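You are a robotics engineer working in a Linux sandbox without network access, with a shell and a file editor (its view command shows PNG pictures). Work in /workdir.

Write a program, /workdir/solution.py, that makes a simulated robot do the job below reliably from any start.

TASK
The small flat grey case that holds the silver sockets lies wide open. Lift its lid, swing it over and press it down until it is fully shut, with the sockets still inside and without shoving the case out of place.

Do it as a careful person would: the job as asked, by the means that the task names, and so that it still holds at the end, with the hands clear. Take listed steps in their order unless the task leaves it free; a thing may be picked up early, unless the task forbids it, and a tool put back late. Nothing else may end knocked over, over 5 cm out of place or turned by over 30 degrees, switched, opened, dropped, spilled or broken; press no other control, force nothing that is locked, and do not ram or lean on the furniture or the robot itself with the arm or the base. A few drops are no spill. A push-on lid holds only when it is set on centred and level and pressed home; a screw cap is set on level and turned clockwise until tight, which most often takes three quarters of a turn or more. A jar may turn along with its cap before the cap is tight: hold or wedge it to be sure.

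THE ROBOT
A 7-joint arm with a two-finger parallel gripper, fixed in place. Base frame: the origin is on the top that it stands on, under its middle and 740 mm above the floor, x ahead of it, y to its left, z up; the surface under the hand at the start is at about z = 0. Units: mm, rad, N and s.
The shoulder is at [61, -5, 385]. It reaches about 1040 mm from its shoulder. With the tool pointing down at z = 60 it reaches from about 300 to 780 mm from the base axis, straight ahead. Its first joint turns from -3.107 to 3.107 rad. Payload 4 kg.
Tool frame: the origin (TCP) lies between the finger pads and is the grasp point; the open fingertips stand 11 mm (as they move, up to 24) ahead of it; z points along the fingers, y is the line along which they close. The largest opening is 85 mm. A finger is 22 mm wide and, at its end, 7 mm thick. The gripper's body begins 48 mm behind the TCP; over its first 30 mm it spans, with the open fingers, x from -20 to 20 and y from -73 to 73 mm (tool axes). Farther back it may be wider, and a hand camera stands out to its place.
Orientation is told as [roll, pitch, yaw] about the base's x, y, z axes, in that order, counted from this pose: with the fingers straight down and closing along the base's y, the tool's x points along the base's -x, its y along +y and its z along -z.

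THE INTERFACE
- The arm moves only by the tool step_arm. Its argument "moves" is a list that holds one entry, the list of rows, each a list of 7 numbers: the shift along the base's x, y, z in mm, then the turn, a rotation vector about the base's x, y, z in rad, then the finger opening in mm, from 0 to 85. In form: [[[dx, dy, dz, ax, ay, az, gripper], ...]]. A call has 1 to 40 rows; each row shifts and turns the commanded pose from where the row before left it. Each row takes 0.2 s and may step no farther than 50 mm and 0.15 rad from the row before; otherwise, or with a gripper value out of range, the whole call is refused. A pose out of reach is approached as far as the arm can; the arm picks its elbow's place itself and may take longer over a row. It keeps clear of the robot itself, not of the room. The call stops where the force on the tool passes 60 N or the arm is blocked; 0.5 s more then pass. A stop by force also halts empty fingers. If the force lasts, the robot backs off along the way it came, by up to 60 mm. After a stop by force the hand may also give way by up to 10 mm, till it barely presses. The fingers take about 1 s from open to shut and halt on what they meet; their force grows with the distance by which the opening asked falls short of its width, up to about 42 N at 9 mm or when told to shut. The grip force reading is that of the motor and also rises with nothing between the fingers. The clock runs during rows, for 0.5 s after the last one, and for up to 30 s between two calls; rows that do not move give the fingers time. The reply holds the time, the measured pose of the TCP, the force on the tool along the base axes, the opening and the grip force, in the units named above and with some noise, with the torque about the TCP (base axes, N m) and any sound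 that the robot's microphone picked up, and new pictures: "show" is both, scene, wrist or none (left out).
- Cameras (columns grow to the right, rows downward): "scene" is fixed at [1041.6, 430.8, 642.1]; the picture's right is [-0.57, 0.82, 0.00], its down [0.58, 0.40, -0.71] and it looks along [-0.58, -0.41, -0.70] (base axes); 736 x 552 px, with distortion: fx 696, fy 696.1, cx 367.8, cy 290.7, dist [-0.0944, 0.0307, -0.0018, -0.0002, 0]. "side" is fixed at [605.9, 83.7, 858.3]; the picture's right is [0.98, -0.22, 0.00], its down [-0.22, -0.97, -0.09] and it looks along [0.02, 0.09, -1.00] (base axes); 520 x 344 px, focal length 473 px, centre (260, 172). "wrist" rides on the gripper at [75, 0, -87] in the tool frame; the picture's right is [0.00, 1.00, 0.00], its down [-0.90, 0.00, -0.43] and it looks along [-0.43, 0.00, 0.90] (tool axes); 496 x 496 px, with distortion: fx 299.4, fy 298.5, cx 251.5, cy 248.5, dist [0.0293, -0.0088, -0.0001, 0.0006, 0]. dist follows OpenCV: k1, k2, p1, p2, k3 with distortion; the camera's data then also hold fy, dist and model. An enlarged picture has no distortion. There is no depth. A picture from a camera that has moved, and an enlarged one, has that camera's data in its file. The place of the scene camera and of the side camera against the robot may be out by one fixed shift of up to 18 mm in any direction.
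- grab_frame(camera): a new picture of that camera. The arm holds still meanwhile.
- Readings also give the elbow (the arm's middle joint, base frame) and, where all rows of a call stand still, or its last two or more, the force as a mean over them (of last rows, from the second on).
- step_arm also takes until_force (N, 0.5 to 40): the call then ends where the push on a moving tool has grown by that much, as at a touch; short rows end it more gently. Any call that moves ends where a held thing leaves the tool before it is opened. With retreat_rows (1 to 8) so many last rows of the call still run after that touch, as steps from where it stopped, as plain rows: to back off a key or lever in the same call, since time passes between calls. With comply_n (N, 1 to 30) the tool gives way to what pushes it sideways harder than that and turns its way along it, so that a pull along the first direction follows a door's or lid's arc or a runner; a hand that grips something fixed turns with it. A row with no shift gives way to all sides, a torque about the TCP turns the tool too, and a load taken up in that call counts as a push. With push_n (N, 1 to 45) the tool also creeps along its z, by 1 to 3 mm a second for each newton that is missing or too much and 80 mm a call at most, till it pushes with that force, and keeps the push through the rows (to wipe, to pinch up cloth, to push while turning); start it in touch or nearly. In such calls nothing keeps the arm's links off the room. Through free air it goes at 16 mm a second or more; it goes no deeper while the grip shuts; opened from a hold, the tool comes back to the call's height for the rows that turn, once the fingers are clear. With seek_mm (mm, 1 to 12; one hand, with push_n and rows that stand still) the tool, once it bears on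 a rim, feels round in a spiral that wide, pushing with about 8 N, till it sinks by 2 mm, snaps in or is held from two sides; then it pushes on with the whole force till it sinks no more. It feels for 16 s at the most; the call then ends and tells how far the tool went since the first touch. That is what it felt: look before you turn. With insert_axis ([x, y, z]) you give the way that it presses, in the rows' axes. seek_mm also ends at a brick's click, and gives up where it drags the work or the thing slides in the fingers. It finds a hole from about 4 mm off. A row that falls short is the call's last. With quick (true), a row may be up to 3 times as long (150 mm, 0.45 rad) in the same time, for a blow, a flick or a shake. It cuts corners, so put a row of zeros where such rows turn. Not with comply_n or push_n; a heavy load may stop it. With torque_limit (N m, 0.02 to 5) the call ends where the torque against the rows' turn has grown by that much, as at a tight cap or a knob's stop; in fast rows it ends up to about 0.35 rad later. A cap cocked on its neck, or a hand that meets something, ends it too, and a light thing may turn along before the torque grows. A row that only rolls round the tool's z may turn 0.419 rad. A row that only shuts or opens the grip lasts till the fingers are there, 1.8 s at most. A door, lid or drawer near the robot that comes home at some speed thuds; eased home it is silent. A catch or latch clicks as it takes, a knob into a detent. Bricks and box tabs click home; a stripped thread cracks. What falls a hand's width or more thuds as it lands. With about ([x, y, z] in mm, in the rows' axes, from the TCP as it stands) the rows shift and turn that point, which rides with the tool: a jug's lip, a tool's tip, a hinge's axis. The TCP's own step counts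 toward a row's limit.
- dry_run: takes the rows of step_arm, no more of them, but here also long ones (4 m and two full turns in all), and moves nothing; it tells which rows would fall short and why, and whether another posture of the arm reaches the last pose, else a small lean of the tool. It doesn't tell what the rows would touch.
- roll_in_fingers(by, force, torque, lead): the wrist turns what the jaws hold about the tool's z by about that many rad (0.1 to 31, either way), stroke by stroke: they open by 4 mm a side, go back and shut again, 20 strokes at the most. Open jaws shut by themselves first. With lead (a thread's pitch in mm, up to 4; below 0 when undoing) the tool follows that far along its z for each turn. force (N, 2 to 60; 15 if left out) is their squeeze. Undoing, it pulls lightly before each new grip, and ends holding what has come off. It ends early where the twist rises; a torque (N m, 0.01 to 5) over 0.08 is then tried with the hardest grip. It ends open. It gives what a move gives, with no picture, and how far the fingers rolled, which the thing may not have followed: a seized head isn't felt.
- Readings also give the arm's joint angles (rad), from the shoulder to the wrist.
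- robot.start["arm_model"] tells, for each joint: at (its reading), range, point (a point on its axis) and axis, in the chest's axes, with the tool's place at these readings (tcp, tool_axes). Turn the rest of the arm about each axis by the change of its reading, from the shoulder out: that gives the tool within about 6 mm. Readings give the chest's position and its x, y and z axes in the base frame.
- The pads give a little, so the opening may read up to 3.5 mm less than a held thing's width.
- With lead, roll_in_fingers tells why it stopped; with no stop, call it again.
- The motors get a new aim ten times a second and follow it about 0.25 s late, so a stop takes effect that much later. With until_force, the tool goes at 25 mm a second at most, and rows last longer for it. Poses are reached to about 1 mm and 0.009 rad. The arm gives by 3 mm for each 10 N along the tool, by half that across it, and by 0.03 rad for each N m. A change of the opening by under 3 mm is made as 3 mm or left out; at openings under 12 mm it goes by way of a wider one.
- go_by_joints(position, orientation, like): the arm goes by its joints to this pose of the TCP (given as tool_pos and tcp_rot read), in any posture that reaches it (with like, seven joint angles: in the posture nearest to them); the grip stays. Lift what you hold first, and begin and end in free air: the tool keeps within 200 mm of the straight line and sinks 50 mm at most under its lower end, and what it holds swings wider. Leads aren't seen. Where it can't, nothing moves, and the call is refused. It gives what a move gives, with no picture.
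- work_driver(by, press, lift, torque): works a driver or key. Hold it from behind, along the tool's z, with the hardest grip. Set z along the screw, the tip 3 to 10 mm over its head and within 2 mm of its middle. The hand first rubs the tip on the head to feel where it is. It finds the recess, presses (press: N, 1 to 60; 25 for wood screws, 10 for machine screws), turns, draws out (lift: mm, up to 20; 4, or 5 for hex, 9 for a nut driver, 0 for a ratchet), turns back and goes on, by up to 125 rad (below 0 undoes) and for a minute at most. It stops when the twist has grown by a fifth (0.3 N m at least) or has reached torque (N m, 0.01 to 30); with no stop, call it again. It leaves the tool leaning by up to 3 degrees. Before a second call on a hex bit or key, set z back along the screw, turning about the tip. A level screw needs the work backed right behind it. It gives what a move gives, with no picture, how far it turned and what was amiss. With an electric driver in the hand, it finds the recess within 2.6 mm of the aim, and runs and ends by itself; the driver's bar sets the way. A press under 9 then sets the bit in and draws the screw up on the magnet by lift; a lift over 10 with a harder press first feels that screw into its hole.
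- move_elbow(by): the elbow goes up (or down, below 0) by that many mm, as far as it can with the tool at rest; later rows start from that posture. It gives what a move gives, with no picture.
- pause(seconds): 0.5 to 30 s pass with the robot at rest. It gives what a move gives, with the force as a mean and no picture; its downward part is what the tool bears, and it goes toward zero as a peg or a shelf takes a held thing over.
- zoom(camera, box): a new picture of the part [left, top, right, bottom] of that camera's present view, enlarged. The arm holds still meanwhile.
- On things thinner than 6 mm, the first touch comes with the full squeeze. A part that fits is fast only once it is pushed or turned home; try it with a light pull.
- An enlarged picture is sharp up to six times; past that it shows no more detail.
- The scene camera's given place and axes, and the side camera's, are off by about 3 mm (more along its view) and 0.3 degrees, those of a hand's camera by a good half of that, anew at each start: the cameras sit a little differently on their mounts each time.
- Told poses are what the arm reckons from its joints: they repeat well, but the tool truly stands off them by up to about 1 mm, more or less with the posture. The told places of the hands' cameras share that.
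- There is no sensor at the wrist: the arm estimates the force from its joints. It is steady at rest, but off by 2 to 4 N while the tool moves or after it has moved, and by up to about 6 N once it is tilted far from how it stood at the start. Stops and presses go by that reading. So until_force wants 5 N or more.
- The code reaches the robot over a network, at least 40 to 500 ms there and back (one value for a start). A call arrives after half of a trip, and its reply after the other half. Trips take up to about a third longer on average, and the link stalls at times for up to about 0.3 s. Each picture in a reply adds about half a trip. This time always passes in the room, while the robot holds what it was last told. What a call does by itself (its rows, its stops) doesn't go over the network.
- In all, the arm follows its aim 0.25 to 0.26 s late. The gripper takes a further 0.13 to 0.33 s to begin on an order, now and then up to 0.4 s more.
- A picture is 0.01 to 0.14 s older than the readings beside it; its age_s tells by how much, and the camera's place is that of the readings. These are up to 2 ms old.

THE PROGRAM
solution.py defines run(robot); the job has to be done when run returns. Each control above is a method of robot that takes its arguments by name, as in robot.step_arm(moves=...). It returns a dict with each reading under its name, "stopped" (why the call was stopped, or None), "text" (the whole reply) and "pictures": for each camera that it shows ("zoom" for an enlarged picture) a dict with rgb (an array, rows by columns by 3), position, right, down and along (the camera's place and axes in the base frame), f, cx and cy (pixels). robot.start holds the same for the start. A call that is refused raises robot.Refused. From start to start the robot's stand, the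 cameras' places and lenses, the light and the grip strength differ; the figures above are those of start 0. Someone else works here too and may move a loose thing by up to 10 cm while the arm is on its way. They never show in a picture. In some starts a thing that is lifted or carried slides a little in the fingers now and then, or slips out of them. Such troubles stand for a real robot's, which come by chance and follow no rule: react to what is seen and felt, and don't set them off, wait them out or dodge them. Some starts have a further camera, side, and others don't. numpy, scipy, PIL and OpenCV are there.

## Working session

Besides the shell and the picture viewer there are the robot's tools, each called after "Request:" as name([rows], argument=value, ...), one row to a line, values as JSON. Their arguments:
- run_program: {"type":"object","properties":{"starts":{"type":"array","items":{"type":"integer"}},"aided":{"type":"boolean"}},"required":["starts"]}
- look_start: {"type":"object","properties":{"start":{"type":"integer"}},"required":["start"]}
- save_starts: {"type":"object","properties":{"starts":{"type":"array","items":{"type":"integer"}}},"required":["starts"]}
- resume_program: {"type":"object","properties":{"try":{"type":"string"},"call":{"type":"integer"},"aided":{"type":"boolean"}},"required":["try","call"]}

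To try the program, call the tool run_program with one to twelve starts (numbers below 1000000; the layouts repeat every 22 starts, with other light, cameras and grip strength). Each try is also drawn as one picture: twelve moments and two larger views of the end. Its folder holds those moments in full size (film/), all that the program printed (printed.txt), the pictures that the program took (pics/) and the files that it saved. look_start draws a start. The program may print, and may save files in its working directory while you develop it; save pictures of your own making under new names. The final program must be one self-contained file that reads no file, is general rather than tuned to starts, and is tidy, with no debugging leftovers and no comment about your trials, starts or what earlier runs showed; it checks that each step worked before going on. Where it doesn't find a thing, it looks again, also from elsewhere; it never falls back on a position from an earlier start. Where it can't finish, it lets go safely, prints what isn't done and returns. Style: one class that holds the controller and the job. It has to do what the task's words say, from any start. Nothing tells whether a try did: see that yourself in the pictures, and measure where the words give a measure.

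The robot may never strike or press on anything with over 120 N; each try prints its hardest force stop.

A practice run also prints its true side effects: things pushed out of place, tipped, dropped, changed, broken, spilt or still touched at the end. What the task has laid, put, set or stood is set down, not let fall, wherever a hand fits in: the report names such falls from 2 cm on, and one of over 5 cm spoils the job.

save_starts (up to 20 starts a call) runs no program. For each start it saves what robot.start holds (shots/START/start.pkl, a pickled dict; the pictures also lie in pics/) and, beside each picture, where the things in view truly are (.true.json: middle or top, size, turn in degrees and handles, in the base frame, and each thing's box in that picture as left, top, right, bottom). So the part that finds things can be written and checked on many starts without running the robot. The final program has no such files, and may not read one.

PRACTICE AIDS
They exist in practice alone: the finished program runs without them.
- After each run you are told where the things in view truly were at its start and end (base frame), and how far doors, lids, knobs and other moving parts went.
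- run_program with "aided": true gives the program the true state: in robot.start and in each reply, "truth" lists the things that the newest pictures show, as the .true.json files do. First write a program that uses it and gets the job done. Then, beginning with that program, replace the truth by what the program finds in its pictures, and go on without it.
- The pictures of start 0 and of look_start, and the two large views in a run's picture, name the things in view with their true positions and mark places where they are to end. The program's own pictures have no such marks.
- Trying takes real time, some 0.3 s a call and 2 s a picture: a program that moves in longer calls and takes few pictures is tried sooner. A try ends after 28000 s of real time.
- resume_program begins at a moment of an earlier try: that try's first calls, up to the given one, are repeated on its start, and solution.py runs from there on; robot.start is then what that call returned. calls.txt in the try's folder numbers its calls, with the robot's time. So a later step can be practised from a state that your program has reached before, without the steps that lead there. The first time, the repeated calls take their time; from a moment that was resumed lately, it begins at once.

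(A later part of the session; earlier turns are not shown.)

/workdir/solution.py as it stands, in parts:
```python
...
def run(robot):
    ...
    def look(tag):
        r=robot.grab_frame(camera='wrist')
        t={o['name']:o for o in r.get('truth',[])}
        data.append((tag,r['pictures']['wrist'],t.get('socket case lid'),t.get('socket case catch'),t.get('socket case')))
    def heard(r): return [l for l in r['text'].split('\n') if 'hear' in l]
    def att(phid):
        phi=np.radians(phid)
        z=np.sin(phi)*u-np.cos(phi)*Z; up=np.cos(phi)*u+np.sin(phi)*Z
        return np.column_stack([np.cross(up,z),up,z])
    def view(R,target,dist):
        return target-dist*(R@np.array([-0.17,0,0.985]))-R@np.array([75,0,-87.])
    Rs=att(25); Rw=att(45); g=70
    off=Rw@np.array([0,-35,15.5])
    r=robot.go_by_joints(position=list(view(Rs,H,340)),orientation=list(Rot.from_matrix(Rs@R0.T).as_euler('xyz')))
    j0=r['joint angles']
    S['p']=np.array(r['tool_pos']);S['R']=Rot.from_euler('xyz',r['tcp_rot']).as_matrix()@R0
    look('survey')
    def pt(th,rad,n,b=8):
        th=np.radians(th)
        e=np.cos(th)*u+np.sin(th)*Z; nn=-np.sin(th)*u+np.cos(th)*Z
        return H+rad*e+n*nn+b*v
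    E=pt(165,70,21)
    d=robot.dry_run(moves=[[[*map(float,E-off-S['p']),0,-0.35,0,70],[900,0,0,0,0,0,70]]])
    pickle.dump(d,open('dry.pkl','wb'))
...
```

```bash
cd /workdir; cat > final.py <<'EOF'
"""Shut the open socket case: find it, lift its lid on one finger, swing it over and press it home.

The case is found by fitting an edge model of it to the pictures. A "case" is the array
[x, y, z, yaw, angle]: a point on the hinge axis in line with the catch, the heading from the hinge
to the front of the tray, and the lid's angle (0 is shut). Points of the case are given as
(along that heading, along the hinge, up) from that point, with the lid shut. Units: mm, rad, N.
"""
import cv2
import numpy as np
from scipy.spatial.transform import Rotation

# The shape of the case. A profile lists the (height, inset) of a shell's outline, from its rim on.
HINGE_HEIGHT = 12.0
OUTLINE = np.array([(4, -33.5), (3.3, -18), (2.8, 21), (3.3, 60), (4, 69.5), (9.5, 71), (18, 67.5),
                    (39, 61), (66.5, 53.8), (75.5, 49.6), (81, 41.8), (83.3, 29), (82, 1), (80.4, -28.5),
                    (78.5, -43.6), (71.5, -48), (53, -45.2), (14.5, -41.2), (6, -39)])
MIDDLE, HALF_SIZE = np.array((41.0, 8.0)), np.array((40.0, 54.0))
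TRAY_PROFILE = ((-1, 0), (-7.8, 0), (-11, 2.6), (-12, 5.5))
LID_PROFILE = ((0.6, 1.4), (5.2, 0), (11, 2.1), (11.8, 8.5), (13.8, 24.5))
WALL = 2.0
TAB = np.array([(18.4, 73.6, -1.7), (17.5, 89, -1.7), (53.5, 82, -1.7), (53.8, 63.6, -1.7)])
TAB_SLOT = np.array([(22, 78.8, -1.7), (22.3, 83.4, -1.7), (50.5, 78.7, -1.7), (50, 73.3, -1.7),
                     (22, 78.8, -1.7)])
KNUCKLES, KNUCKLE_RADIUS = ((-27.5, -12), (29, 45)), 1.6
LID_EDGE = (80.0, 8.0, 12.5)        # the middle of the lid's free edge, on its outer face
PRESS_POINT = (68.0, 2.0, 13.0)     # on the outer face, just behind the catch

# Lid angles.
WIDE_OPEN = np.radians(165)
HALFWAY = np.radians(125)           # the lid is checked here, while it still lies on the finger
SWUNG_OVER = np.radians(45)
PRESSABLE = np.radians(55)
SHUT = np.radians(2)                # a lid that only rests on its catch stands twice as high
ANY_ANGLE = np.radians(np.r_[0:10:2, 10:170:5])

# Seeing.
BENCH = ((200, 1080), (-520, 720))  # the ranges of x and y that are searched
LIKELY, SURE = 0.26, 0.32           # scores of a fit: worth a closer look, and fit to act on

# The hand. Points are in the tool frame; -y is the lower side of the leaning hand.
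UP = np.array((0.0, 0.0, 1.0))
TOOL_DOWN = np.diag((-1.0, 1.0, -1.0))
CAMERA = np.array((75.0, 0.0, -87.0))
CLEAR_SIGHT = np.array((-0.17, 0.0, 0.985))     # a line of sight that passes beside the fingers
OPEN, STRADDLE, CLOSED = 85.0, 70.0, 0.0
LIFT_TIP = np.array((0.0, -STRADDLE / 2, 15.5))  # the end of the lower finger's pad
PRESS_TIP = np.array((0.0, -7.0, 24.0))          # the lowest edge of the closed fingers
LEANS = np.radians((45, 38, 52, 30, 60))         # from the vertical, the preferred one first
FINGER_UNDER_LID = 10.0
ATTEMPTS = 6


class CaseCloser:
    """Finds the socket case and shuts it."""

    class Setback(Exception):
        """A step did not work; the job goes on from a fresh look."""

    def __init__(self, robot):
        self.robot = robot
        self.case = None
        self.opening = OPEN
        self.presses = 0
        self.take_pose(robot.start)

    # ---------------------------------------------------------------- the job

    def run(self):
        trouble = None
        for _ in range(ATTEMPTS):
            try:
                self.locate()
                if self.case[4] > PRESSABLE:
                    self.swing_lid_over()
                self.press_lid_home()
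            except (self.Setback, self.robot.Refused) as problem:
                trouble = problem
                print(f"Setback: {problem}.")
                self.withdraw()
            else:
                self.withdraw()
                print("Done: the socket case is shut and the hand is clear.")
                return
        print(f"Not done: the socket case is not known to be shut ({trouble}).")

    def locate(self):
        """Finds the case and measures it from above with the hand's camera."""
        for guess in self.places_to_look():
            for _ in range(3):
                self.go_above(guess)
                score, seen = self.search(self.picture("wrist"), guess)
                if score >= SURE and np.linalg.norm(seen[:2] - guess[:2]) < 40:
                    self.case = seen
                    return
                if score < LIKELY:
                    break
                guess = seen
        raise self.Setback("the case is not to be seen")

    def places_to_look(self):
        """Where the case was last seen, then where any camera suggests, then all along the bench."""
        if self.case is not None:
            yield self.case
        sightings = [self.search(self.picture(camera)) for camera in self.robot.start["pictures"]]
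        for score, seen in sorted(sightings, key=lambda sighting: -sighting[0]):
            if score >= LIKELY:
                yield seen
        for bearing in (0.0, 0.45, -0.45, 0.9, -0.9):
            yield np.array((680 * np.cos(bearing), 680 * np.sin(bearing), HINGE_HEIGHT, bearing, WIDE_OPEN))

    def swing_lid_over(self):
        """Slides the lower finger under the lid's free edge and carries it round the hinge."""
        lean = self.choose_lean(lambda lean: np.vstack(self.swing_legs(lean)), LIFT_TIP)
        attitude = self.attitude(self.case[3], lean)

        hover, ready = self.swing_legs(lean)[0] - attitude @ LIFT_TIP
        self.travel([hover], attitude, STRADDLE)
        self.recheck("the case has moved", self.near(self.case[4]))
        ready = self.swing_legs(lean)[0][1] - attitude @ LIFT_TIP
        self.travel([ready], attitude, STRADDLE, step=6, until_force=9)
        self.recheck("the case has moved", self.near(self.case[4]))

        attitude = self.attitude(self.case[3], lean)
        _, lift, swing = (leg - attitude @ LIFT_TIP for leg in self.swing_legs(lean))
        raised = min(self.case[4], HALFWAY)
        self.travel(lift, attitude, STRADDLE, step=6)
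        score, seen = self.fit(self.picture("wrist"), self.case, [*self.near(raised), WIDE_OPEN])
        if score < LIKELY or seen[4] > raised + 0.2:
            self.move([*lift[::-1], ready], attitude, STRADDLE, step=6)
            raise self.Setback("the lid did not rise with the finger")
        self.travel(swing, attitude, STRADDLE, step=6)
        self.case[4] = 0.0

    def swing_legs(self, lean):
        """The fingertip's way in three legs: down beside the lid, under it and up, and on over."""
        def carrying(angle):
            # The pad bears the lid's edge until it lies flat on the lid; from then on the tip pushes.
            inward = -self.lid_axes(min(angle, np.pi / 2 + lean))[0]
            return self.lid_point(LID_EDGE, angle) + FINGER_UNDER_LID * inward

        def arc(first, last):
            return [carrying(a) for a in np.linspace(first, last, 2 + int((first - last) / 0.07))]

        start = min(self.case[4], WIDE_OPEN)
        raised = min(start, HALFWAY)
        ahead = self.lid_axes(0.0)[0]
        under = carrying(start) + 4.0 * self.lid_axes(start)[1] - 2.0 * ahead
        under[2] = max(under[2], 5.0 + 7.0 * np.sin(lean))
        ready = under - 32.0 * ahead
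        return (np.array([ready + 60.0 * UP, ready]), np.array([under, *arc(start, raised)]),
                np.array(arc(raised, SWUNG_OVER)[1:]))

    def press_lid_home(self):
        """Presses the lid behind its catch with the closed fingers, lets go and sees that it stays down."""
        lean = self.choose_lean(lambda _: self.press_way(0.0), PRESS_TIP)
        attitude = self.attitude(self.case[3], lean)
        viewpoint = self.viewpoint(self.lid_point((*MIDDLE, 0.0), 0.0), attitude, 215.0)
        self.travel([viewpoint], attitude, CLOSED)
        self.recheck("the case has moved", ANY_ANGLE)
        if self.case[4] > PRESSABLE:
            raise self.Setback("the lid is not swung over")

        force = min(15.0 + 6.0 * self.presses, 30.0)
        way = self.press_way(depth=0.6 * force) - attitude @ PRESS_TIP
        self.travel(way[:1], attitude, CLOSED, step=20)
        self.presses += 1
        heard = self.move(way[1:], attitude, CLOSED, step=1.5, until_force=force)["heard"]
        self.move([self.position + 25.0 * UP], attitude, CLOSED, step=6)
        self.travel([viewpoint], attitude, CLOSED)
        self.recheck("the case has moved", ANY_ANGLE)
        gap = abs(np.degrees(self.case[4]))
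        print(f"Pressed the lid: {'the catch clicked' if 'click' in heard else 'no click'}, "
              f"and the lid stands at {gap:.1f} degrees.")
        if self.case[4] > SHUT:
            raise self.Setback("the lid did not stay down")

    def press_way(self, depth):
        """The fingertips' way from over the lid round the hinge, and on below the shut lid's top."""
        angle = max(self.case[4], 0.0)
        over = self.lid_point(PRESS_POINT, angle) + 10.0 * self.lid_axes(angle)[1]
        arc = [self.lid_point(PRESS_POINT, a) for a in np.linspace(angle, 0.0, 2 + int(angle / 0.1))]
        return np.array([over, *arc, arc[-1] - depth * UP])

    def recheck(self, complaint, angles):
        """Measures the case anew from where the hand is; it has to be where it was."""
        score, seen = self.fit(self.picture("wrist"), self.case, angles)
        if score < SURE:
            raise self.Setback(complaint)
        self.case = seen

    def withdraw(self):
        """Lifts the hand straight up, well clear of everything on the bench, and opens it."""
        try:
            if self.position[2] < 170.0:
                self.move([np.array((*self.position[:2], 190.0))], self.axes, self.opening, step=20)
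            self.move([self.position], self.axes, OPEN)
        except self.robot.Refused as problem:
            print(f"The hand could not be withdrawn: {problem}.")

    # ---------------------------------------------------------------- the arm

    def take_pose(self, reply):
        """Takes the measured pose as the commanded one."""
        self.position = np.array(reply["tool_pos"], float)
        self.axes = self.measured_axes(reply)

    @staticmethod
    def measured_axes(reply):
        return Rotation.from_euler("xyz", reply["tcp_rot"]).as_matrix() @ TOOL_DOWN

    @staticmethod
    def attitude(heading, lean):
        """Tool axes with the fingers leaning toward the heading, one over the other."""
        ahead = np.array((np.cos(heading), np.sin(heading), 0.0))
        y, z = np.cos(lean) * ahead + np.sin(lean) * UP, np.sin(lean) * ahead - np.cos(lean) * UP
        return np.column_stack((np.cross(y, z), y, z))

    @staticmethod
    def viewpoint(target, attitude, distance):
        """The tool position from which the hand's camera has a clear sight of the target."""
        return target - attitude @ (distance * CLEAR_SIGHT + CAMERA)

    def rows(self, way, attitude, opening, step):
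        """Rows from the commanded pose through the points of the way; the turn is made on the first leg."""
        rows, at = [], self.position
        turn = Rotation.from_matrix(attitude @ self.axes.T).as_rotvec()
        for point in way:
            count = int(max(np.linalg.norm(point - at) / step, np.linalg.norm(turn) / 0.1)) + 1
            rows += [[*map(float, np.r_[point - at, turn] / count), opening]] * count
            at, turn = point, np.zeros(3)
        return rows

    def move(self, way, attitude, opening, step=30.0, **options):
        """Runs the way; the reply's "heard" holds all the sounds along it."""
        rows, heard = self.rows(way, attitude, opening, step), ""
        self.opening = opening
        for first in range(0, len(rows), 40):
            reply = self.robot.step_arm(moves=[rows[first:first + 40]], **options)
            heard += str(reply.get("heard") or "")
            if reply["stopped"]:
                self.take_pose(reply)
                break
        else:
            self.position, self.axes = np.array(way[-1]), attitude
        return {**reply, "heard": heard}

    def travel(self, way, attitude, opening, **options):
        """Runs a way on which nothing should hold the hand back, and sees that it got there."""
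        for leg in (way, way[-1:]):
            reply = self.move(leg, attitude, opening, **options)
            if reply["stopped"]:
                raise self.Setback(f"the arm was stopped ({reply['stopped']})")
            askew = Rotation.from_matrix(self.measured_axes(reply) @ attitude.T).magnitude()
            if np.linalg.norm(reply["tool_pos"] - way[-1]) < 3.0 and askew < 0.04:
                return
            self.take_pose(self.robot.pause(seconds=0.5))
        raise self.Setback("the hand did not get to its place")

    def go_above(self, case):
        """Brings the hand's camera high over that place, with the arm's elbow up."""
        bearing, distance = np.arctan2(case[1], case[0]), np.hypot(*case[:2])
        attitude = self.attitude(bearing, np.interp(distance, (450, 650, 900, 1050), (0, 0.44, 0.44, 0.7)))
        position = self.viewpoint(case[:3], attitude, 340.0)
        try:
            self.take_pose(self.robot.go_by_joints(
                position=position.tolist(),
                orientation=Rotation.from_matrix(attitude @ TOOL_DOWN.T).as_euler("xyz").tolist(),
                like=[float(bearing), 0.6, 0.0, 1.8, 0.0, 0.4, 1.57]))
        except self.robot.Refused:
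            self.take_pose(self.move([position], attitude, OPEN))

    def choose_lean(self, way_for, tip):
        """The first lean of the hand with which that point of the fingers can follow its whole way."""
        for lean in LEANS:
            attitude = self.attitude(self.case[3], lean)
            rows = self.rows(way_for(lean) - attitude @ tip, attitude, self.opening, step=1000.0)
            turning = len(rows) - len(way_for(lean)) + 1
            rows[:turning] = [[*(turning * part for part in rows[0][:6]), self.opening]]
            if not self.robot.dry_run(moves=[rows]).get("would fall short"):
                return lean
        raise self.Setback("the lid is out of the arm's reach")

    # ---------------------------------------------------------------- the case's geometry

    @staticmethod
    def place(case, points, on_lid):
        """Points of the case in the base frame, for one case or a stack of them."""
        x, y, z, yaw, angle = (np.asarray(case)[..., k, None] for k in range(5))
        a, b, h = np.asarray(points, float).T
        cos, sin = np.where(on_lid, np.cos(angle), 1.0), np.where(on_lid, np.sin(angle), 0.0)
        a, h = a * cos - h * sin, a * sin + h * cos
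        return np.stack((x + a * np.cos(yaw) - b * np.sin(yaw), y + a * np.sin(yaw) + b * np.cos(yaw), z + h), -1)

    def lid_point(self, point, angle):
        """Where a point of the lid is when the lid stands at that angle."""
        return self.place((*self.case[:2], HINGE_HEIGHT, self.case[3], angle), [point], True)[0]

    def lid_axes(self, angle):
        """The directions from the hinge to the lid's free edge, and out of its outer face."""
        return self.place((0, 0, 0, self.case[3], angle), [(1, 0, 0), (0, 0, 1)], True)

    @staticmethod
    def near(angle):
        return angle + np.radians((-4, -2, 0, 2, 4))

    @staticmethod
    def ring(height, inset):
        flat = MIDDLE + (OUTLINE - MIDDLE) * (1 - inset / HALF_SIZE)
        return np.column_stack((flat, np.full(len(flat), height)))

    @staticmethod
    def dashes(line, spacing):
        """Evenly spaced dashes along a line, each as its two ends."""
        length = np.r_[0, np.cumsum(np.linalg.norm(np.diff(line, axis=0), axis=1))]
        at = np.arange(spacing / 2, length[-1] - 1, spacing)
        return np.array([[np.interp(at + end, length, c) for c in line.T] for end in (0, 1)]).transpose(2, 0, 1)

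    def silhouette(self, picture, case, solid, on_lid):
        """A convex part's outline, as a line on the case and as a polygon in the picture."""
        pixels = self.project(picture, self.place(case, solid, on_lid))
        hull = cv2.convexHull(pixels, returnPoints=False).ravel()
        return solid[np.r_[hull, hull[0]]], pixels[hull]

    def visible_edges(self, picture, case, spacing):
        """Dashes along the edges that this camera would see, and which of them are on the lid."""
        eye = np.asarray(picture["position"]) - case[:3]
        eye_angle = np.arctan2(eye[2], eye[:2] @ (np.cos(case[3]), np.sin(case[3])))
        lines, covers = [(TAB, False), (TAB_SLOT, False)], {}
        for on_lid, profile in ((False, TRAY_PROFILE), (True, LID_PROFILE)):
            shell = np.vstack([self.ring(*level) for level in profile])
            outline, covers[on_lid] = self.silhouette(picture, case, shell, on_lid)
            lines.append((outline, on_lid))
            if eye_angle < case[4]:
                rim = self.ring(profile[0][0], WALL)
                lines.append((np.vstack((rim, rim[:1])), on_lid))
        lid_in_front = bool(eye_angle > case[4] / 2)
        parts = []
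        for line, on_lid in lines:
            dashes = self.dashes(line, spacing)
            if on_lid != lid_in_front:
                pixels = self.project(picture, self.place(case, dashes[:, 0], on_lid))
                dashes = dashes[[cv2.pointPolygonTest(covers[lid_in_front], tuple(p), False) < 0 for p in pixels]]
            parts.append((dashes, on_lid))
        circle = KNUCKLE_RADIUS * np.exp(2j * np.pi * np.arange(12) / 12)
        for ends in KNUCKLES:
            barrel = np.array([(c.real, end, c.imag) for c in circle for end in ends])
            parts.append((self.dashes(self.silhouette(picture, case, barrel, False)[0], spacing / 2), False))
        return (np.concatenate([dashes for dashes, _ in parts]),
                np.concatenate([np.full(len(dashes), on_lid) for dashes, on_lid in parts]))

    # ---------------------------------------------------------------- seeing

    def picture(self, camera):
        picture = self.robot.grab_frame(camera=camera)["pictures"][camera]
        return {**picture, "edges": self.edge_field(picture["rgb"])}

    @staticmethod
    def project(picture, points):
        ray = points - np.asarray(picture["position"])
        depth = np.maximum(ray @ picture["along"], 1.0)
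        x, y = (np.clip(ray @ picture[axis] / depth, -1.5, 1.5) for axis in ("right", "down"))
        if picture.get("dist") is not None:
            k1, k2, p1, p2, k3 = picture["dist"]
            r2 = x * x + y * y
            gain = 1 + r2 * (k1 + r2 * (k2 + r2 * k3))
            x, y = (x * gain + 2 * p1 * x * y + p2 * (r2 + 2 * x * x),
                    y * gain + 2 * p2 * x * y + p1 * (r2 + 2 * y * y))
        fx, fy = picture["f"], picture.get("fy", picture["f"])
        return np.stack((fx * x + picture["cx"], fy * y + picture["cy"]), -1).astype(np.float32)

    @staticmethod
    def edge_field(rgb):
        """For each pixel the gradient's doubled angle, as a vector whose length hardly depends on the light."""
        image = cv2.GaussianBlur(np.log(rgb.astype(np.float32) + 20), (0, 0), 0.8)
        gx, gy = cv2.Sobel(image, -1, 1, 0) / 8, cv2.Sobel(image, -1, 0, 1) / 8
        xx, yy, xy = (gx * gx).mean(2), (gy * gy).mean(2), (gx * gy).mean(2)
        norm = xx + yy + cv2.GaussianBlur(xx + yy, (0, 0), 2.5) + 0.012 ** 2
        return np.dstack((xx - yy, 2 * xy)) / norm[..., None]

    @staticmethod
    def edge_code(direction):
        """What the edge field holds on an edge that runs in that direction."""
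        doubled = 2 * np.arctan2(direction[:, 1], direction[:, 0])
        return -np.column_stack((np.cos(doubled), np.sin(doubled))).astype(np.float32)

    def scores(self, picture, cases, spacing=4.0):
        """How well the picture bears out each of a stack of cases that lie close together."""
        typical = cases.mean(0)
        dashes, on_lid = self.visible_edges(picture, typical, spacing)
        first, second = (self.project(picture, self.place(typical, dashes[:, end], on_lid)) for end in (0, 1))
        pixels = self.project(picture, self.place(cases, dashes[:, 0], on_lid))
        found = cv2.remap(picture["edges"], pixels, None, cv2.INTER_LINEAR)
        return (found * self.edge_code(second - first)).sum(2).mean(1)

    def polish(self, picture, case):
        """Climbs to the nearest best fit; gives (score, case)."""
        random = np.random.default_rng(0)
        spread = np.diag(np.square((1.0, 1.0, 0.7, 0.02, 0.02)))
        for _ in range(7):
            tries = random.multivariate_normal(case, spread, 70)
            best = tries[np.argsort(-self.scores(picture, tries))[:8]]
            spread = (best - case).T @ (best - case) / len(best) + 0.1 * spread
            case = best.mean(0)
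        return float(self.scores(picture, case[None])[0]), case

    def fit(self, picture, guess, angles, shift=7.0, turns=(0.0,)):
        """The best (score, case) within that shift of the guess, over these lid angles and turns."""
        steps = np.arange(-shift, shift + 0.5)
        grid = np.zeros((len(steps) ** 2, 5))
        grid[:, :2] = np.stack(np.meshgrid(steps, steps), -1).reshape(-1, 2)
        seeds = []
        for angle in angles:
            for turn in turns:
                cases = grid + (*guess[:2], HINGE_HEIGHT, guess[3] + turn, angle)
                scores = self.scores(picture, cases, spacing=6.0)
                seeds.append((scores.max(), cases[scores.argmax()]))
        seeds.sort(key=lambda seed: -seed[0])
        return max((self.polish(picture, case) for _, case in seeds[:3]), key=lambda fit: fit[0])

    def search(self, picture, guess=None):
        """The best (score, case) in a picture: near the guess if it is there, else anywhere on the bench."""
        turns = (-0.04, 0.0, 0.04)
        fits = [] if guess is None else [self.fit(picture, guess, [guess[4]], 20.0, turns)]
        for angle in (WIDE_OPEN, SHUT, np.pi / 2):
            if not fits or max(score for score, _ in fits) < SURE:
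                fits += [self.fit(picture, rough, [angle], 4.0, turns) for rough in self.scan(picture, angle)]
        best = max(fits, key=lambda fit: fit[0])
        return max(best, self.fit(picture, best[1], ANY_ANGLE, 3.0), key=lambda fit: fit[0])

    def scan(self, picture, angle, count=4):
        """The likeliest rough poses on the whole bench of a case with its lid at that angle.

        The picture is laid flat at several heights; each dash of the model votes in the layer of its own height.
        """
        cell, layer_height, margin = 4.0, 8.0, 36
        xs, ys = (np.arange(low, high, cell / 2) for low, high in BENCH)
        ground = np.stack(np.meshgrid(xs, ys), -1)
        rows, columns = ground[::2, ::2].shape[:2]
        layers = {}

        def layer(level):
            if level not in layers:
                pixels = self.project(picture, np.dstack((ground, np.full(ground.shape[:2], level * layer_height))))
                flat = cv2.remap(picture["rgb"], pixels, None, cv2.INTER_LINEAR, borderMode=cv2.BORDER_REPLICATE)
                in_view = ((pixels > 0) & (pixels < picture["rgb"].shape[1::-1])).all(2)
                field = cv2.GaussianBlur(self.edge_field(flat) * in_view[..., None], (0, 0), 0.8)[::2, ::2]
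                layers[level] = np.pad(field.transpose(2, 0, 1), ((0, 0), (margin, margin), (margin, margin)))
            return layers[level]

        eye, sight = np.asarray(picture["position"]), np.asarray(picture["along"])
        centre = eye + sight * (HINGE_HEIGHT - eye[2]) / min(sight[2], -0.3)
        best, best_yaw = np.zeros((rows, columns)), np.zeros((rows, columns))
        for yaw in np.radians(np.arange(-180, 180, 5)):
            case = np.array((*centre[:2], HINGE_HEIGHT, yaw, angle))
            dashes, on_lid = self.visible_edges(picture, case, 9.0)
            first, second = (self.place(case, dashes[:, end], on_lid) for end in (0, 1))
            second = eye + (second - eye) * ((first[:, 2] - eye[2]) / (second[:, 2] - eye[2]))[:, None]
            cells = np.rint((first - centre)[:, :2] / cell).astype(int) + margin
            votes = np.zeros((rows, columns), np.float32)
            for (i, j), height, code in zip(cells, first[:, 2], self.edge_code(second - first) / len(first)):
                field = layer(round(height / layer_height))[:, j:j + rows, i:i + columns]
                votes += code[0] * field[0] + code[1] * field[1]
            best_yaw[votes > best] = yaw
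            best = np.maximum(best, votes)
        poses = []
        for _ in range(count):
            j, i = np.unravel_index(best.argmax(), best.shape)
            poses.append(np.array((xs[2 * i], ys[2 * j], HINGE_HEIGHT, best_yaw[j, i], angle)))
            best[max(j - 2, 0):j + 3, max(i - 2, 0):i + 3] = 0
        return poses


def run(robot):
    CaseCloser(robot).run()
EOF
cat > devtail.py <<'EOF'


import sys as _sys
_log = open('dev.log', 'w')
def _wrap(name, fmt):
    f = getattr(CaseCloser, name)
    def g(self, *a, **k):
        r = f(self, *a, **k)
        caller = _sys._getframe(1).f_code.co_name
        if name != 'fit' or caller in ('recheck', 'swing_lid_over'):
            print(name, caller, fmt(self, r), file=_log, flush=True)
        return r
    setattr(CaseCloser, name, g)
_f = lambda s, r: '%.3f %.1f %.1f %.1f %.1f %.1f' % (r[0], *r[1][:3], *np.degrees(r[1][3:]))
_wrap('fit', _f); _wrap('search', _f)
_wrap('choose_lean', lambda s, r: round(np.degrees(r)))
_wrap('move', lambda s, r: (r['time'], np.round(np.array(r['tool_pos']) - s.position, 1).tolist(), r['force'], r['joint angles'], r['heard'], r['stopped']))
EOF
cat final.py devtail.py > solution.py; python3 -c "import solution"; rm -f dev.log
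```

```text
(no output)
```

Request:
run_program(starts=[14,15,16])

```text
start 14: the program ran to its end; ended at 52 s after 23 calls; force stops 0; side effects: none; picture: runs/007_start14/film.png
truly, at the start (base frame, mm): socket case lid middle [666.0, 159.0, 12.0], turned to 165.0 degrees (shut 0.0, open 165.0); multimeter dial middle [340.0, 286.0, 39.0], turned to -60.0 degrees (shut -60.0, open 60.0); multimeter middle [340.0, 300.0, 17.0], turned 0.0 degrees; nine-volt battery middle [200.0, 300.0, 24.0], turned 14.0 degrees; old nail middle [166.0, 409.0, 34.0], turned -5.0 degrees; nine-volt battery middle [150.0, 310.0, 24.0], turned -21.0 degrees; 10 A cartridge fuse middle [430.0, 430.0, 5.0], turned 22.0 degrees; old nail middle [113.0, 433.0, 34.0], turned -5.0 degrees; 16 A cartridge fuse middle [420.0, 490.0, 5.0], turned -9.0 degrees; junction box cover middle [260.0, 620.0, 41.0], turned 9.0 degrees; pine batten middle [50.0, 430.0, 15.0], turned -5.0 degrees; junction box middle [260.0, 620.0, 20.0], turned 9.0 degrees; mending plate middle [-30.0, 437.0, 31.0], turned -5.0 degrees; hex socket screw middle [144.0, 695.0, 30.0], turned -12.0 degrees; clamp bar middle [120.0, 700.0, 28.0], turned -12.0 degrees; clamp block middle [120.0, 700.0, 13.0], turned -12.0 degrees
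truly, at the end (base frame, mm): socket case lid middle [753.0, 160.0, 22.0], turned to -0.0 degrees (shut 0.0, open 165.0); 8 mm socket middle [738.0, 131.0, 11.0], turned -91.0 degrees; 11 mm socket middle [738.0, 155.0, 11.0], turned -91.0 degrees; 13 mm socket middle [739.0, 181.0, 12.0], turned -91.0 degrees; 10 mm socket middle [769.0, 131.0, 11.0], turned 89.0 degrees; 12 mm socket middle [769.0, 155.0, 11.0], turned 89.0 degrees; socket case middle [755.0, 171.0, 6.0], turned 89.0 degrees; 14 mm socket middle [770.0, 176.0, 12.0], turned 89.0 degrees; socket case catch middle [797.0, 150.0, 9.0], turned to -0.0 degrees (shut 0.0, open 25.0); 3 mm hex key middle [809.0, 267.0, 17.0], turned 16.0 degrees; 2.5 mm hex key middle [815.0, 267.0, 17.0], turned 16.0 degrees; 2.2 mm hex key middle [819.0, 267.0, 17.0], turned 16.0 degrees; 6 mm hex key middle [800.0, 278.0, 12.0], turned 16.0 degrees; 2 mm hex key middle [822.0, 267.0, 17.0], turned 16.0 degrees; 1.5 mm hex key middle [826.0, 268.0, 17.0], turned 16.0 degrees; 5 mm hex key middle [809.0, 278.0, 12.0], turned 16.0 degrees
truly, parts that move: socket case lid turns from 0 (shut) to 165 (open) degrees: 165 at the start, -0 to 165 on the way, -0 at the end; multimeter dial turns from -60 (shut) to 60 (open) degrees: -60 at the start, -60 to -60 on the way, -60 at the end; socket case catch turns from 0 (shut) to 25 (open) degrees: -0 at the start, -0 to -0 on the way, -0 at the end
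Pressed the lid: the catch clicked, and the lid stands at 0.2 degrees.
Done: the socket case is shut and the hand is clear.

start 15: the program ran to its end; ended at 42 s after 23 calls; force stops 0; side effects: none; picture: runs/007_start15/film.png
truly, at the start (base frame, mm): socket case lid middle [716.0, 159.0, 12.0], turned to 165.0 degrees (shut 0.0, open 165.0); multimeter dial middle [390.0, 286.0, 39.0], turned to -60.0 degrees (shut -60.0, open 60.0); multimeter middle [390.0, 300.0, 17.0], turned 0.0 degrees; socket case catch middle [677.0, 150.0, 37.0], turned to -0.0 degrees (shut 0.0, open 25.0); nine-volt battery middle [250.0, 300.0, 24.0], turned 14.0 degrees; nine-volt battery middle [200.0, 310.0, 24.0], turned -21.0 degrees; 10 A cartridge fuse middle [480.0, 430.0, 5.0], turned 22.0 degrees
truly, at the end (base frame, mm): socket case lid middle [800.0, 159.0, 22.0], turned to -0.0 degrees (shut 0.0, open 165.0); 8 mm socket middle [785.0, 131.0, 11.0], turned -90.0 degrees; 11 mm socket middle [785.0, 155.0, 11.0], turned -90.0 degrees; 13 mm socket middle [785.0, 180.0, 12.0], turned -90.0 degrees; 10 mm socket middle [816.0, 131.0, 11.0], turned 90.0 degrees; 12 mm socket middle [816.0, 155.0, 11.0], turned 90.0 degrees; socket case middle [802.0, 170.0, 6.0], turned 90.0 degrees; 14 mm socket middle [816.0, 176.0, 12.0], turned 90.0 degrees; socket case catch middle [844.0, 150.0, 9.0], turned to -0.0 degrees (shut 0.0, open 25.0); 3 mm hex key middle [859.0, 267.0, 17.0], turned 16.0 degrees; 2.5 mm hex key middle [865.0, 267.0, 17.0], turned 16.0 degrees; 2.2 mm hex key middle [869.0, 267.0, 17.0], turned 16.0 degrees; 6 mm hex key middle [850.0, 278.0, 12.0], turned 16.0 degrees; 2 mm hex key middle [872.0, 267.0, 17.0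], turned 16.0 degrees; 1.5 mm hex key middle [876.0, 268.0, 17.0], turned 16.0 degrees; 5 mm hex key middle [859.0, 278.0, 12.0], turned 16.0 degrees
truly, parts that move: socket case lid turns from 0 (shut) to 165 (open) degrees: 165 at the start, -0 to 165 on the way, -0 at the end; multimeter dial turns from -60 (shut) to 60 (open) degrees: -60 at the start, -60 to -60 on the way, -60 at the end; socket case catch turns from 0 (shut) to 25 (open) degrees: -0 at the start, -0 to -0 on the way, -0 at the end
Pressed the lid: the catch clicked, and the lid stands at 0.1 degrees.
Done: the socket case is shut and the hand is clear.

start 16: the program ran to its end; ended at 45 s after 23 calls; force stops 0; side effects: none; picture: runs/007_start16/film.png
truly, at the start (base frame, mm): socket case lid middle [616.0, 159.0, 12.0], turned to 165.0 degrees (shut 0.0, open 165.0); 10 A cartridge fuse middle [380.0, 430.0, 5.0], turned 22.0 degrees; 16 A cartridge fuse middle [370.0, 490.0, 5.0], turned -9.0 degrees; multimeter dial middle [290.0, 286.0, 39.0], turned to -60.0 degrees (shut -60.0, open 60.0); multimeter middle [290.0, 300.0, 17.0], turned 0.0 degrees; slotted screw middle [252.0, 627.0, 41.0], turned 9.0 degrees; junction box cover middle [210.0, 620.0, 41.0], turned 9.0 degrees; old nail middle [116.0, 409.0, 34.0], turned -5.0 degrees; nine-volt battery middle [150.0, 300.0, 24.0], turned 14.0 degrees; junction box middle [210.0, 620.0, 20.0], turned 9.0 degrees; nine-volt battery middle [100.0, 310.0, 24.0], turned -21.0 degrees; old nail middle [63.0, 433.0, 34.0], turned -5.0 degrees; steel parts dish middle [290.0, 750.0, 21.0], turned 0.0 degrees; socket case catch middle [577.0, 150.0, 37.0], turned to -0.0 degrees (shut 0.0, open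 25.0); mobile phone middle [518.0, 737.0, 5.0], turned 8.0 degrees; pine batten middle [0.0, 430.0, 15.0], turned -5.0 degrees
truly, at the end (base frame, mm): socket case lid middle [705.0, 158.0, 22.0], turned to -0.0 degrees (shut 0.0, open 165.0); 8 mm socket middle [690.0, 130.0, 11.0], turned -91.0 degrees; 11 mm socket middle [691.0, 154.0, 11.0], turned -91.0 degrees; 13 mm socket middle [691.0, 180.0, 12.0], turned -92.0 degrees; 10 mm socket middle [721.0, 130.0, 11.0], turned 89.0 degrees; 12 mm socket middle [722.0, 154.0, 11.0], turned 89.0 degrees; socket case middle [708.0, 170.0, 6.0], turned 89.0 degrees; 14 mm socket middle [722.0, 175.0, 12.0], turned 88.0 degrees; socket case catch middle [749.0, 148.0, 9.0], turned to -0.0 degrees (shut 0.0, open 25.0); 3 mm hex key middle [759.0, 267.0, 17.0], turned 16.0 degrees; 2.5 mm hex key middle [765.0, 267.0, 17.0], turned 16.0 degrees; 2.2 mm hex key middle [769.0, 267.0, 17.0], turned 16.0 degrees; 6 mm hex key middle [750.0, 278.0, 12.0], turned 16.0 degrees; 2 mm hex key middle [772.0, 267.0, 17.0], turned 16.0 degrees; 5 mm hex key middle [759.0, 278.0, 12.0], turned 16.0 degrees; 1.5 mm hex key middle [776.0, 268.0, 17.0], turned 16.0 degrees
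truly, parts that move: socket case lid turns from 0 (shut) to 165 (open) degrees: 165 at the start, -0 to 165 on the way, -0 at the end; multimeter dial turns from -60 (shut) to 60 (open) degrees: -60 at the start, -60 to -60 on the way, -60 at the end; socket case catch turns from 0 (shut) to 25 (open) degrees: -0 at the start, -0 to 1.8 on the way, -0 at the end
Pressed the lid: the catch clicked, and the lid stands at 0.0 degrees.
Done: the socket case is shut and the hand is clear.
```

```bash
cd /workdir; for s in 14 16; do cut -c1-150 runs/007_start$s/dev.log; echo; done
```

```text
search places_to_look 0.422 701.0 150.2 10.1 0.2 163.1
search places_to_look 0.312 303.3 244.7 11.3 -0.2 15.0
search places_to_look 0.360 703.6 152.2 11.2 0.6 160.9
search locate 0.396 706.0 150.2 11.6 -0.1 158.7
choose_lean swing_lid_over 45
move travel (15.2, [0.4, -0.5, 1.2], [2.2, -1.2, -1.5], [0.675, 0.922, 0.332, 2.124, -0.229, -0.578, 1.246], '', None)
fit recheck 0.456 706.5 149.9 12.5 -0.1 165.2
move travel (19.7, [0.4, 0.8, 0.8], [0.5, -2.9, -1.1], [0.661, 1.108, 0.298, 2.073, -0.237, -0.705, 1.194], '', None)
fit recheck 0.422 705.1 149.9 13.2 0.4 164.2
move travel (24.9, [0.3, -0.1, 1.5], [0.6, -1.4, -1.8], [0.607, 0.988, 0.337, 1.948, -0.157, -0.48, 1.23], '', None)
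fit swing_lid_over 0.384 709.5 150.7 12.6 -1.8 125.7
move travel (30.8, [1.2, -0.4, 1.3], [1.7, -0.8, -0.6], [0.511, 1.042, 0.328, 1.641, -0.091, -0.248, 1.232], '', None)
choose_lean press_lid_home 45
move travel (33.0, [0.7, -0.7, 2.2], [1.6, -1.4, 0.6], [0.497, 0.965, 0.288, 2.026, -0.094, -0.574, 1.264], '', None)
fit recheck 0.426 711.6 151.1 13.1 -1.4 4.4
move travel (36.1, [1.0, -0.4, 0.8], [-1.0, -2.4, 1.5], [0.482, 1.14, 0.307, 1.6, -0.108, -0.314, 1.244], '', None)
move press_lid_home (40.7, [2.1, -0.2, 8.0], [-3.2, -1.6, 10.3], [0.482, 1.183, 0.307, 1.58, -0.113, -0.344, 1.236], 'click', None)
move press_lid_home (42.6, [0.0, -0.7, 0.6], [0.1, -1.2, -0.9], [0.482, 1.14, 0.309, 1.599, -0.099, -0.311, 1.236], '', None)
move travel (45.4, [0.3, -0.8, -0.4], [0.7, -2.4, 1.0], [0.503, 0.97, 0.295, 2.026, -0.089, -0.576, 1.253], '', None)
fit recheck 0.481 711.5 151.6 13.4 -1.1 -0.2
move withdraw (48.2, [-0.2, -0.8, 0.9], [0.8, -1.4, -2.0], [0.534, 0.74, 0.342, 2.046, -0.059, -0.368, 1.283], '', None)
move withdraw (51.8, [0.0, -0.8, 1.3], [0.4, -1.9, -1.2], [0.536, 0.738, 0.344, 2.044, -0.059, -0.367, 1.283], '', None)

search places_to_look 0.348 659.9 166.8 8.0 -0.7 166.8
search places_to_look 0.301 333.4 342.7 13.6 -179.1 -2.9
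search places_to_look 0.361 655.0 150.9 11.6 0.4 173.7
search locate 0.367 651.5 151.7 9.7 0.9 162.9
choose_lean swing_lid_over 45
move travel (13.8, [0.7, 0.9, 0.5], [0.8, -0.9, -0.1], [0.754, 0.935, 0.323, 2.279, -0.271, -0.726, 1.199], '', None)
fit recheck 0.399 652.6 154.8 11.1 0.1 162.0
move travel (17.5, [-0.3, 1.3, 0.1], [1.0, -1.2, -1.3], [0.75, 1.112, 0.291, 2.218, -0.29, -0.829, 1.145], '', None)
fit recheck 0.383 654.1 152.1 9.4 -0.4 163.2
move travel (22.2, [0.8, 1.3, 0.1], [3.0, -1.4, -1.2], [0.696, 0.976, 0.344, 2.089, -0.246, -0.581, 1.22], '', None)
fit swing_lid_over 0.363 660.6 152.8 8.9 -2.3 127.2
move travel (27.4, [-0.0, 1.4, -0.6], [2.3, 0.8, 0.2], [0.599, 1.007, 0.36, 1.812, -0.176, -0.358, 1.237], '', None)
choose_lean press_lid_home 45
move travel (29.7, [0.3, 1.8, 0.1], [4.4, -0.5, -1.5], [0.593, 0.96, 0.312, 2.173, -0.159, -0.681, 1.222], '', None)
fit recheck 0.461 662.5 152.3 9.6 -1.7 3.8
move travel (32.5, [0.2, 1.5, -0.2], [4.1, -1.2, 0.2], [0.56, 1.11, 0.335, 1.765, -0.164, -0.417, 1.22], '', None)
move press_lid_home (36.9, [2.2, 2.8, 8.2], [-0.4, -1.0, 12.2], [0.552, 1.15, 0.319, 1.742, -0.187, -0.449, 1.236], 'click', None)
move press_lid_home (38.6, [0.1, 2.1, -0.4], [3.8, 0.4, -1.2], [0.553, 1.107, 0.325, 1.759, -0.173, -0.415, 1.237], '', None)
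move travel (40.3, [-0.5, 2.1, 1.0], [3.2, -0.1, -0.7], [0.592, 0.956, 0.309, 2.176, -0.162, -0.682, 1.227], '', None)
fit recheck 0.454 663.3 152.2 9.9 -1.6 0.0
move withdraw (42.8, [-0.4, 2.2, 1.0], [2.5, -0.4, -0.5], [0.642, 0.702, 0.384, 2.194, -0.148, -0.45, 1.286], '', None)
move withdraw (45.2, [-0.2, 2.1, 0.5], [2.5, -0.6, -0.6], [0.642, 0.703, 0.384, 2.194, -0.15, -0.45, 1.286], '', None)
```

```bash
cd /workdir; cat final.py > solution.py; cat >> solution.py <<'EOF'


def run(robot):
    c = CaseCloser(robot)
    def truth():
        r = robot.grab_frame(camera='wrist')
        t = {o['name']: o for o in r['truth']}
        l = t['socket case lid']; ax = np.array(l['axis'])
        yaw = np.arctan2(ax[0], -ax[1])
        p = np.array(l['pivot'])
        return np.array([p[0] + 12 * np.sin(yaw), p[1] - 12 * np.cos(yaw), 12, yaw, np.radians(l['now'])])
    l = [o for o in robot.start['truth'] if o['name'] == 'socket case lid'][0]
    c.go_above(np.array([l['pivot'][0], 150, 12, 0, 0]))
    sets = {707: [(45, 10, 10), (45, 14, 14), (45, 14, 9)], 757: [(45, 17, 11), (52, 14, 14), (52, 17, 11)], 657: [(38, 13, 8), (45, 12, 8), (45, 17, 17)]}
    for lean_d, d0, d1 in sets[int(l['pivot'][0])]:
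        out = []
        for ea, ez in [(-4, -1), (-4, 2), (-2, 0), (0, 0), (2, 0), (4, -1), (4, 2)]:
            T = truth(); c.case = T.copy(); c.case[0] += ea
            lean = np.radians(lean_d); att = c.attitude(T[3], lean)
            def carry(a):
                d = np.interp(a, np.radians([120, 165]), [d1, d0])
                return c.lid_point(LID_EDGE, a) - d * c.lid_axes(min(a, np.pi / 2 + lean))[0] + ez * UP
            under = carry(WIDE_OPEN) - 5 * UP - c.lid_axes(0)[0]; under[2] = max(under[2], 3 + 7 * np.sin(lean) + ez)
            ready = under - 25 * c.lid_axes(0)[0]
            o = att @ LIFT_TIP
            if c.position[2] > 100: c.move([ready + 50 * UP - o], att, STRADDLE)
            c.move([ready - o], att, STRADDLE, step=12)
            c.move([under - o], att, STRADDLE, step=6); T0 = truth()
            arc = [carry(a) - o for a in np.radians(np.linspace(165, 120, 12))]
            c.move(arc, att, STRADDLE, step=6); T1 = truth()
            back = att[:, 2] * 12
            c.move([p - back * k / 11 for k, p in enumerate(arc[::-1])] + [ready - o], att, STRADDLE, step=8)
            out.append('%+d,%+d: %.0f/%.0f (%.0f>%.0f)' % (ea, ez, T0[0] - T[0], T1[0] - T[0], np.degrees(T[4]), np.degrees(T1[4])))
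        print(lean_d, d0, d1, ' | '.join(out))
    c.withdraw()
EOF
```

```text
(no output)
```

Request:
run_program(starts=[2,0,1], aided=true)

```text
start 2: the program ran to its end; ended at 204 s after 151 calls; force stops 0; side effects: none; picture: runs/008_start2/film.png
truly, at the start (base frame, mm): socket case lid middle [666.0, 159.0, 12.0], turned to 165.0 degrees (shut 0.0, open 165.0); multimeter dial middle [340.0, 286.0, 39.0], turned to -60.0 degrees (shut -60.0, open 60.0); multimeter middle [340.0, 300.0, 17.0], turned 0.0 degrees; 10 A cartridge fuse middle [430.0, 430.0, 5.0], turned 22.0 degrees; nine-volt battery middle [200.0, 300.0, 24.0], turned 14.0 degrees; 16 A cartridge fuse middle [420.0, 490.0, 5.0], turned -9.0 degrees; old nail middle [166.0, 409.0, 34.0], turned -5.0 degrees; nine-volt battery middle [150.0, 310.0, 24.0], turned -21.0 degrees; socket case catch middle [627.0, 150.0, 37.0], turned to -0.0 degrees (shut 0.0, open 25.0); old nail middle [113.0, 433.0, 34.0], turned -5.0 degrees; junction box cover middle [260.0, 620.0, 41.0], turned 9.0 degrees; junction box middle [260.0, 620.0, 20.0], turned 9.0 degrees
truly, at the end (base frame, mm): socket case lid middle [691.0, 166.0, 12.0], turned to 165.0 degrees (shut 0.0, open 165.0); socket case catch middle [651.0, 161.0, 37.0], turned to -0.0 degrees (shut 0.0, open 25.0); 11 mm socket middle [758.0, 154.0, 11.0], turned -96.0 degrees; 13 mm socket middle [760.0, 182.0, 12.0], turned -96.0 degrees; 8 mm socket middle [756.0, 129.0, 11.0], turned -96.0 degrees; socket case middle [776.0, 169.0, 6.0], turned 84.0 degrees; 14 mm socket middle [791.0, 178.0, 12.0], turned 84.0 degrees; 12 mm socket middle [788.0, 150.0, 11.0], turned 84.0 degrees; 10 mm socket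 middle [786.0, 127.0, 11.0], turned 84.0 degrees; 3 mm hex key middle [809.0, 267.0, 17.0], turned 16.0 degrees; 2.5 mm hex key middle [815.0, 267.0, 17.0], turned 16.0 degrees; 6 mm hex key middle [800.0, 278.0, 12.0], turned 16.0 degrees; 2.2 mm hex key middle [819.0, 267.0, 17.0], turned 16.0 degrees; 5 mm hex key middle [809.0, 278.0, 12.0], turned 16.0 degrees; 2 mm hex key middle [822.0, 267.0, 17.0], turned 16.0 degrees; hex key holder middle [803.0, 280.0, 9.0], turned 16.0 degrees
truly, parts that move: socket case lid turns from 0 (shut) to 165 (open) degrees: 165 at the start, 115.9 to 165 on the way, 165 at the end; multimeter dial turns from -60 (shut) to 60 (open) degrees: -60 at the start, -60 to -60 on the way, -60 at the end; socket case catch turns from 0 (shut) to 25 (open) degrees: -0 at the start, -0 to -0 on the way, -0 at the end
45 10 10 -4,-1: 0/5 (165>127) | -4,+2: 0/3 (165>124) | -2,+0: 0/5 (165>125) | +0,+0: 0/1 (165>120) | +2,+0: 0/1 (165>119) | +4,-1: 0/-0 (165>117) | +4,+2: 0/0 (165>116)
45 14 14 -4,-1: 0/2 (165>124) | -4,+2: 0/0 (165>121) | -2,+0: 0/1 (165>122) | +0,+0: 0/-0 (165>120) | +2,+0: 0/0 (165>118) | +4,-1: 0/1 (165>118) | +4,+2: 0/1 (165>116)
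45 14 9 -4,-1: 0/1 (165>123) | -4,+2: 0/1 (165>122) | -2,+0: 0/1 (165>121) | +0,+0: 0/0 (165>120) | +2,+0: 0/1 (165>118) | +4,-1: 0/-0 (165>118) | +4,+2: 0/1 (165>116)

start 0: the program ran to its end; ended at 260 s after 151 calls; force stops 0; side effects: none; picture: runs/008_start0/film.png
truly, at the start (base frame, mm): socket case lid middle [716.0, 159.0, 12.0], turned to 165.0 degrees (shut 0.0, open 165.0); multimeter dial middle [390.0, 286.0, 39.0], turned to -60.0 degrees (shut -60.0, open 60.0); multimeter middle [390.0, 300.0, 17.0], turned 0.0 degrees; nine-volt battery middle [250.0, 300.0, 24.0], turned 14.0 degrees; nine-volt battery middle [200.0, 310.0, 24.0], turned -21.0 degrees; 10 A cartridge fuse middle [480.0, 430.0, 5.0], turned 22.0 degrees; socket case catch middle [677.0, 150.0, 37.0], turned to -0.0 degrees (shut 0.0, open 25.0); old nail middle [216.0, 409.0, 34.0], turned -5.0 degrees; 16 A cartridge fuse middle [470.0, 490.0, 5.0], turned -9.0 degrees; old nail middle [163.0, 433.0, 34.0], turned -5.0 degrees
truly, at the end (base frame, mm): socket case lid middle [739.0, 166.0, 12.0], turned to 165.0 degrees (shut 0.0, open 165.0); socket case catch middle [699.0, 161.0, 37.0], turned to -0.0 degrees (shut 0.0, open 25.0); 11 mm socket middle [805.0, 154.0, 11.0], turned -96.0 degrees; 13 mm socket middle [808.0, 182.0, 12.0], turned -96.0 degrees; 8 mm socket middle [803.0, 130.0, 11.0], turned -96.0 degrees; socket case middle [823.0, 169.0, 6.0], turned 84.0 degrees; 14 mm socket middle [839.0, 179.0, 12.0], turned 84.0 degrees; 12 mm socket middle [836.0, 151.0, 11.0], turned 84.0 degrees; 10 mm socket middle [833.0, 127.0, 11.0], turned 84.0 degrees; 3 mm hex key middle [859.0, 267.0, 17.0], turned 16.0 degrees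; 6 mm hex key middle [850.0, 278.0, 12.0], turned 16.0 degrees; 2.5 mm hex key middle [865.0, 267.0, 17.0], turned 16.0 degrees; 2.2 mm hex key middle [869.0, 267.0, 17.0], turned 16.0 degrees; 5 mm hex key middle [859.0, 278.0, 12.0], turned 16.0 degrees; 2 mm hex key middle [872.0, 267.0, 17.0], turned 16.0 degrees; hex key holder middle [853.0, 280.0, 9.0], turned 16.0 degrees
truly, parts that move: socket case lid turns from 0 (shut) to 165 (open) degrees: 165 at the start, 116.2 to 165 on the way, 165 at the end; multimeter dial turns from -60 (shut) to 60 (open) degrees: -60 at the start, -60 to -60 on the way, -60 at the end; socket case catch turns from 0 (shut) to 25 (open) degrees: -0 at the start, -0 to -0 on the way, -0 at the end
45 17 11 -4,-1: 0/2 (165>123) | -4,+2: 0/1 (165>121) | -2,+0: 0/1 (165>121) | +0,+0: 0/1 (165>119) | +2,+0: 0/1 (165>118) | +4,-1: 0/1 (165>117) | +4,+2: 2/4 (165>118)
52 14 14 -4,-1: 0/0 (165>122) | -4,+2: 0/1 (165>121) | -2,+0: 0/0 (165>121) | +0,+0: 0/1 (165>120) | +2,+0: 0/-0 (165>118) | +4,-1: 0/1 (165>118) | +4,+2: 0/1 (165>116)
52 17 11 -4,-1: 0/0 (165>123) | -4,+2: 0/1 (165>123) | -2,+0: 0/-0 (165>121) | +0,+0: 0/0 (165>119) | +2,+0: 0/1 (165>118) | +4,-1: 0/1 (165>117) | +4,+2: 2/3 (165>118)

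start 1: the program ran to its end; ended at 236 s after 151 calls; force stops 0; side effects: none; picture: runs/008_start1/film.png
truly, at the start (base frame, mm): socket case lid middle [616.0, 159.0, 12.0], turned to 165.0 degrees (shut 0.0, open 165.0); socket case catch middle [577.0, 150.0, 37.0], turned to -0.0 degrees (shut 0.0, open 25.0); 8 mm socket middle [683.0, 130.0, 11.0], turned -90.0 degrees; 11 mm socket middle [683.0, 154.0, 11.0], turned -90.0 degrees; 10 mm socket middle [714.0, 130.0, 11.0], turned 90.0 degrees; 12 mm socket middle [714.0, 154.0, 11.0], turned 90.0 degrees; 13 mm socket middle [683.0, 178.0, 11.0], turned -90.0 degrees; socket case middle [700.0, 170.0, 6.0], turned 90.0 degrees; 14 mm socket middle [714.0, 178.0, 12.0], turned 90.0 degrees
truly, at the end (base frame, mm): socket case lid middle [663.0, 165.0, 12.0], turned to 165.0 degrees (shut 0.0, open 165.0); socket case catch middle [623.0, 162.0, 37.0], turned to -0.0 degrees (shut 0.0, open 25.0); 11 mm socket middle [729.0, 150.0, 11.0], turned -98.0 degrees; 13 mm socket middle [733.0, 178.0, 12.0], turned -98.0 degrees; 8 mm socket middle [725.0, 126.0, 11.0], turned -98.0 degrees; socket case middle [748.0, 164.0, 6.0], turned 82.0 degrees; 14 mm socket middle [763.0, 173.0, 12.0], turned 82.0 degrees; 12 mm socket middle [759.0, 145.0, 11.0], turned 82.0 degrees; 10 mm socket middle [756.0, 122.0, 11.0], turned 82.0 degrees; 3 mm hex key middle [759.0, 267.0, 17.0], turned 16.0 degrees; 2.5 mm hex key middle [765.0, 267.0, 17.0], turned 16.0 degrees; 6 mm hex key middle [750.0, 278.0, 12.0], turned 16.0 degrees; 2.2 mm hex key middle [769.0, 267.0, 17.0], turned 16.0 degrees; 2 mm hex key middle [772.0, 267.0, 17.0], turned 16.0 degrees; 5 mm hex key middle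 [759.0, 278.0, 12.0], turned 16.0 degrees; 1.5 mm hex key middle [776.0, 268.0, 17.0], turned 16.0 degrees
truly, parts that move: socket case lid turns from 0 (shut) to 165 (open) degrees: 165 at the start, 112.9 to 165 on the way, 165 at the end; socket case catch turns from 0 (shut) to 25 (open) degrees: -0 at the start, -0 to -0 on the way, -0 at the end
38 13 8 -4,-1: 0/3 (165>125) | -4,+2: 0/2 (165>123) | -2,+0: 0/1 (165>121) | +0,+0: 0/1 (165>118) | +2,+0: 0/1 (165>117) | +4,-1: 0/1 (165>115) | +4,+2: 2/2 (165>116)
45 12 8 -4,-1: 0/-0 (165>121) | -4,+2: 0/1 (165>120) | -2,+0: 0/0 (165>119) | +0,+0: 0/0 (165>116) | +2,+0: 0/1 (165>115) | +4,-1: 0/1 (165>113) | +4,+2: 4/4 (165>114)
45 17 17 -4,-1: 0/1 (165>118) | -4,+2: 0/1 (165>116) | -2,+0: 1/2 (165>117) | +0,+0: 2/3 (165>116) | +2,+0: 4/6 (165>117) | +4,-1: 5/6 (165>116) | +4,+2: 8/9 (165>116)
```

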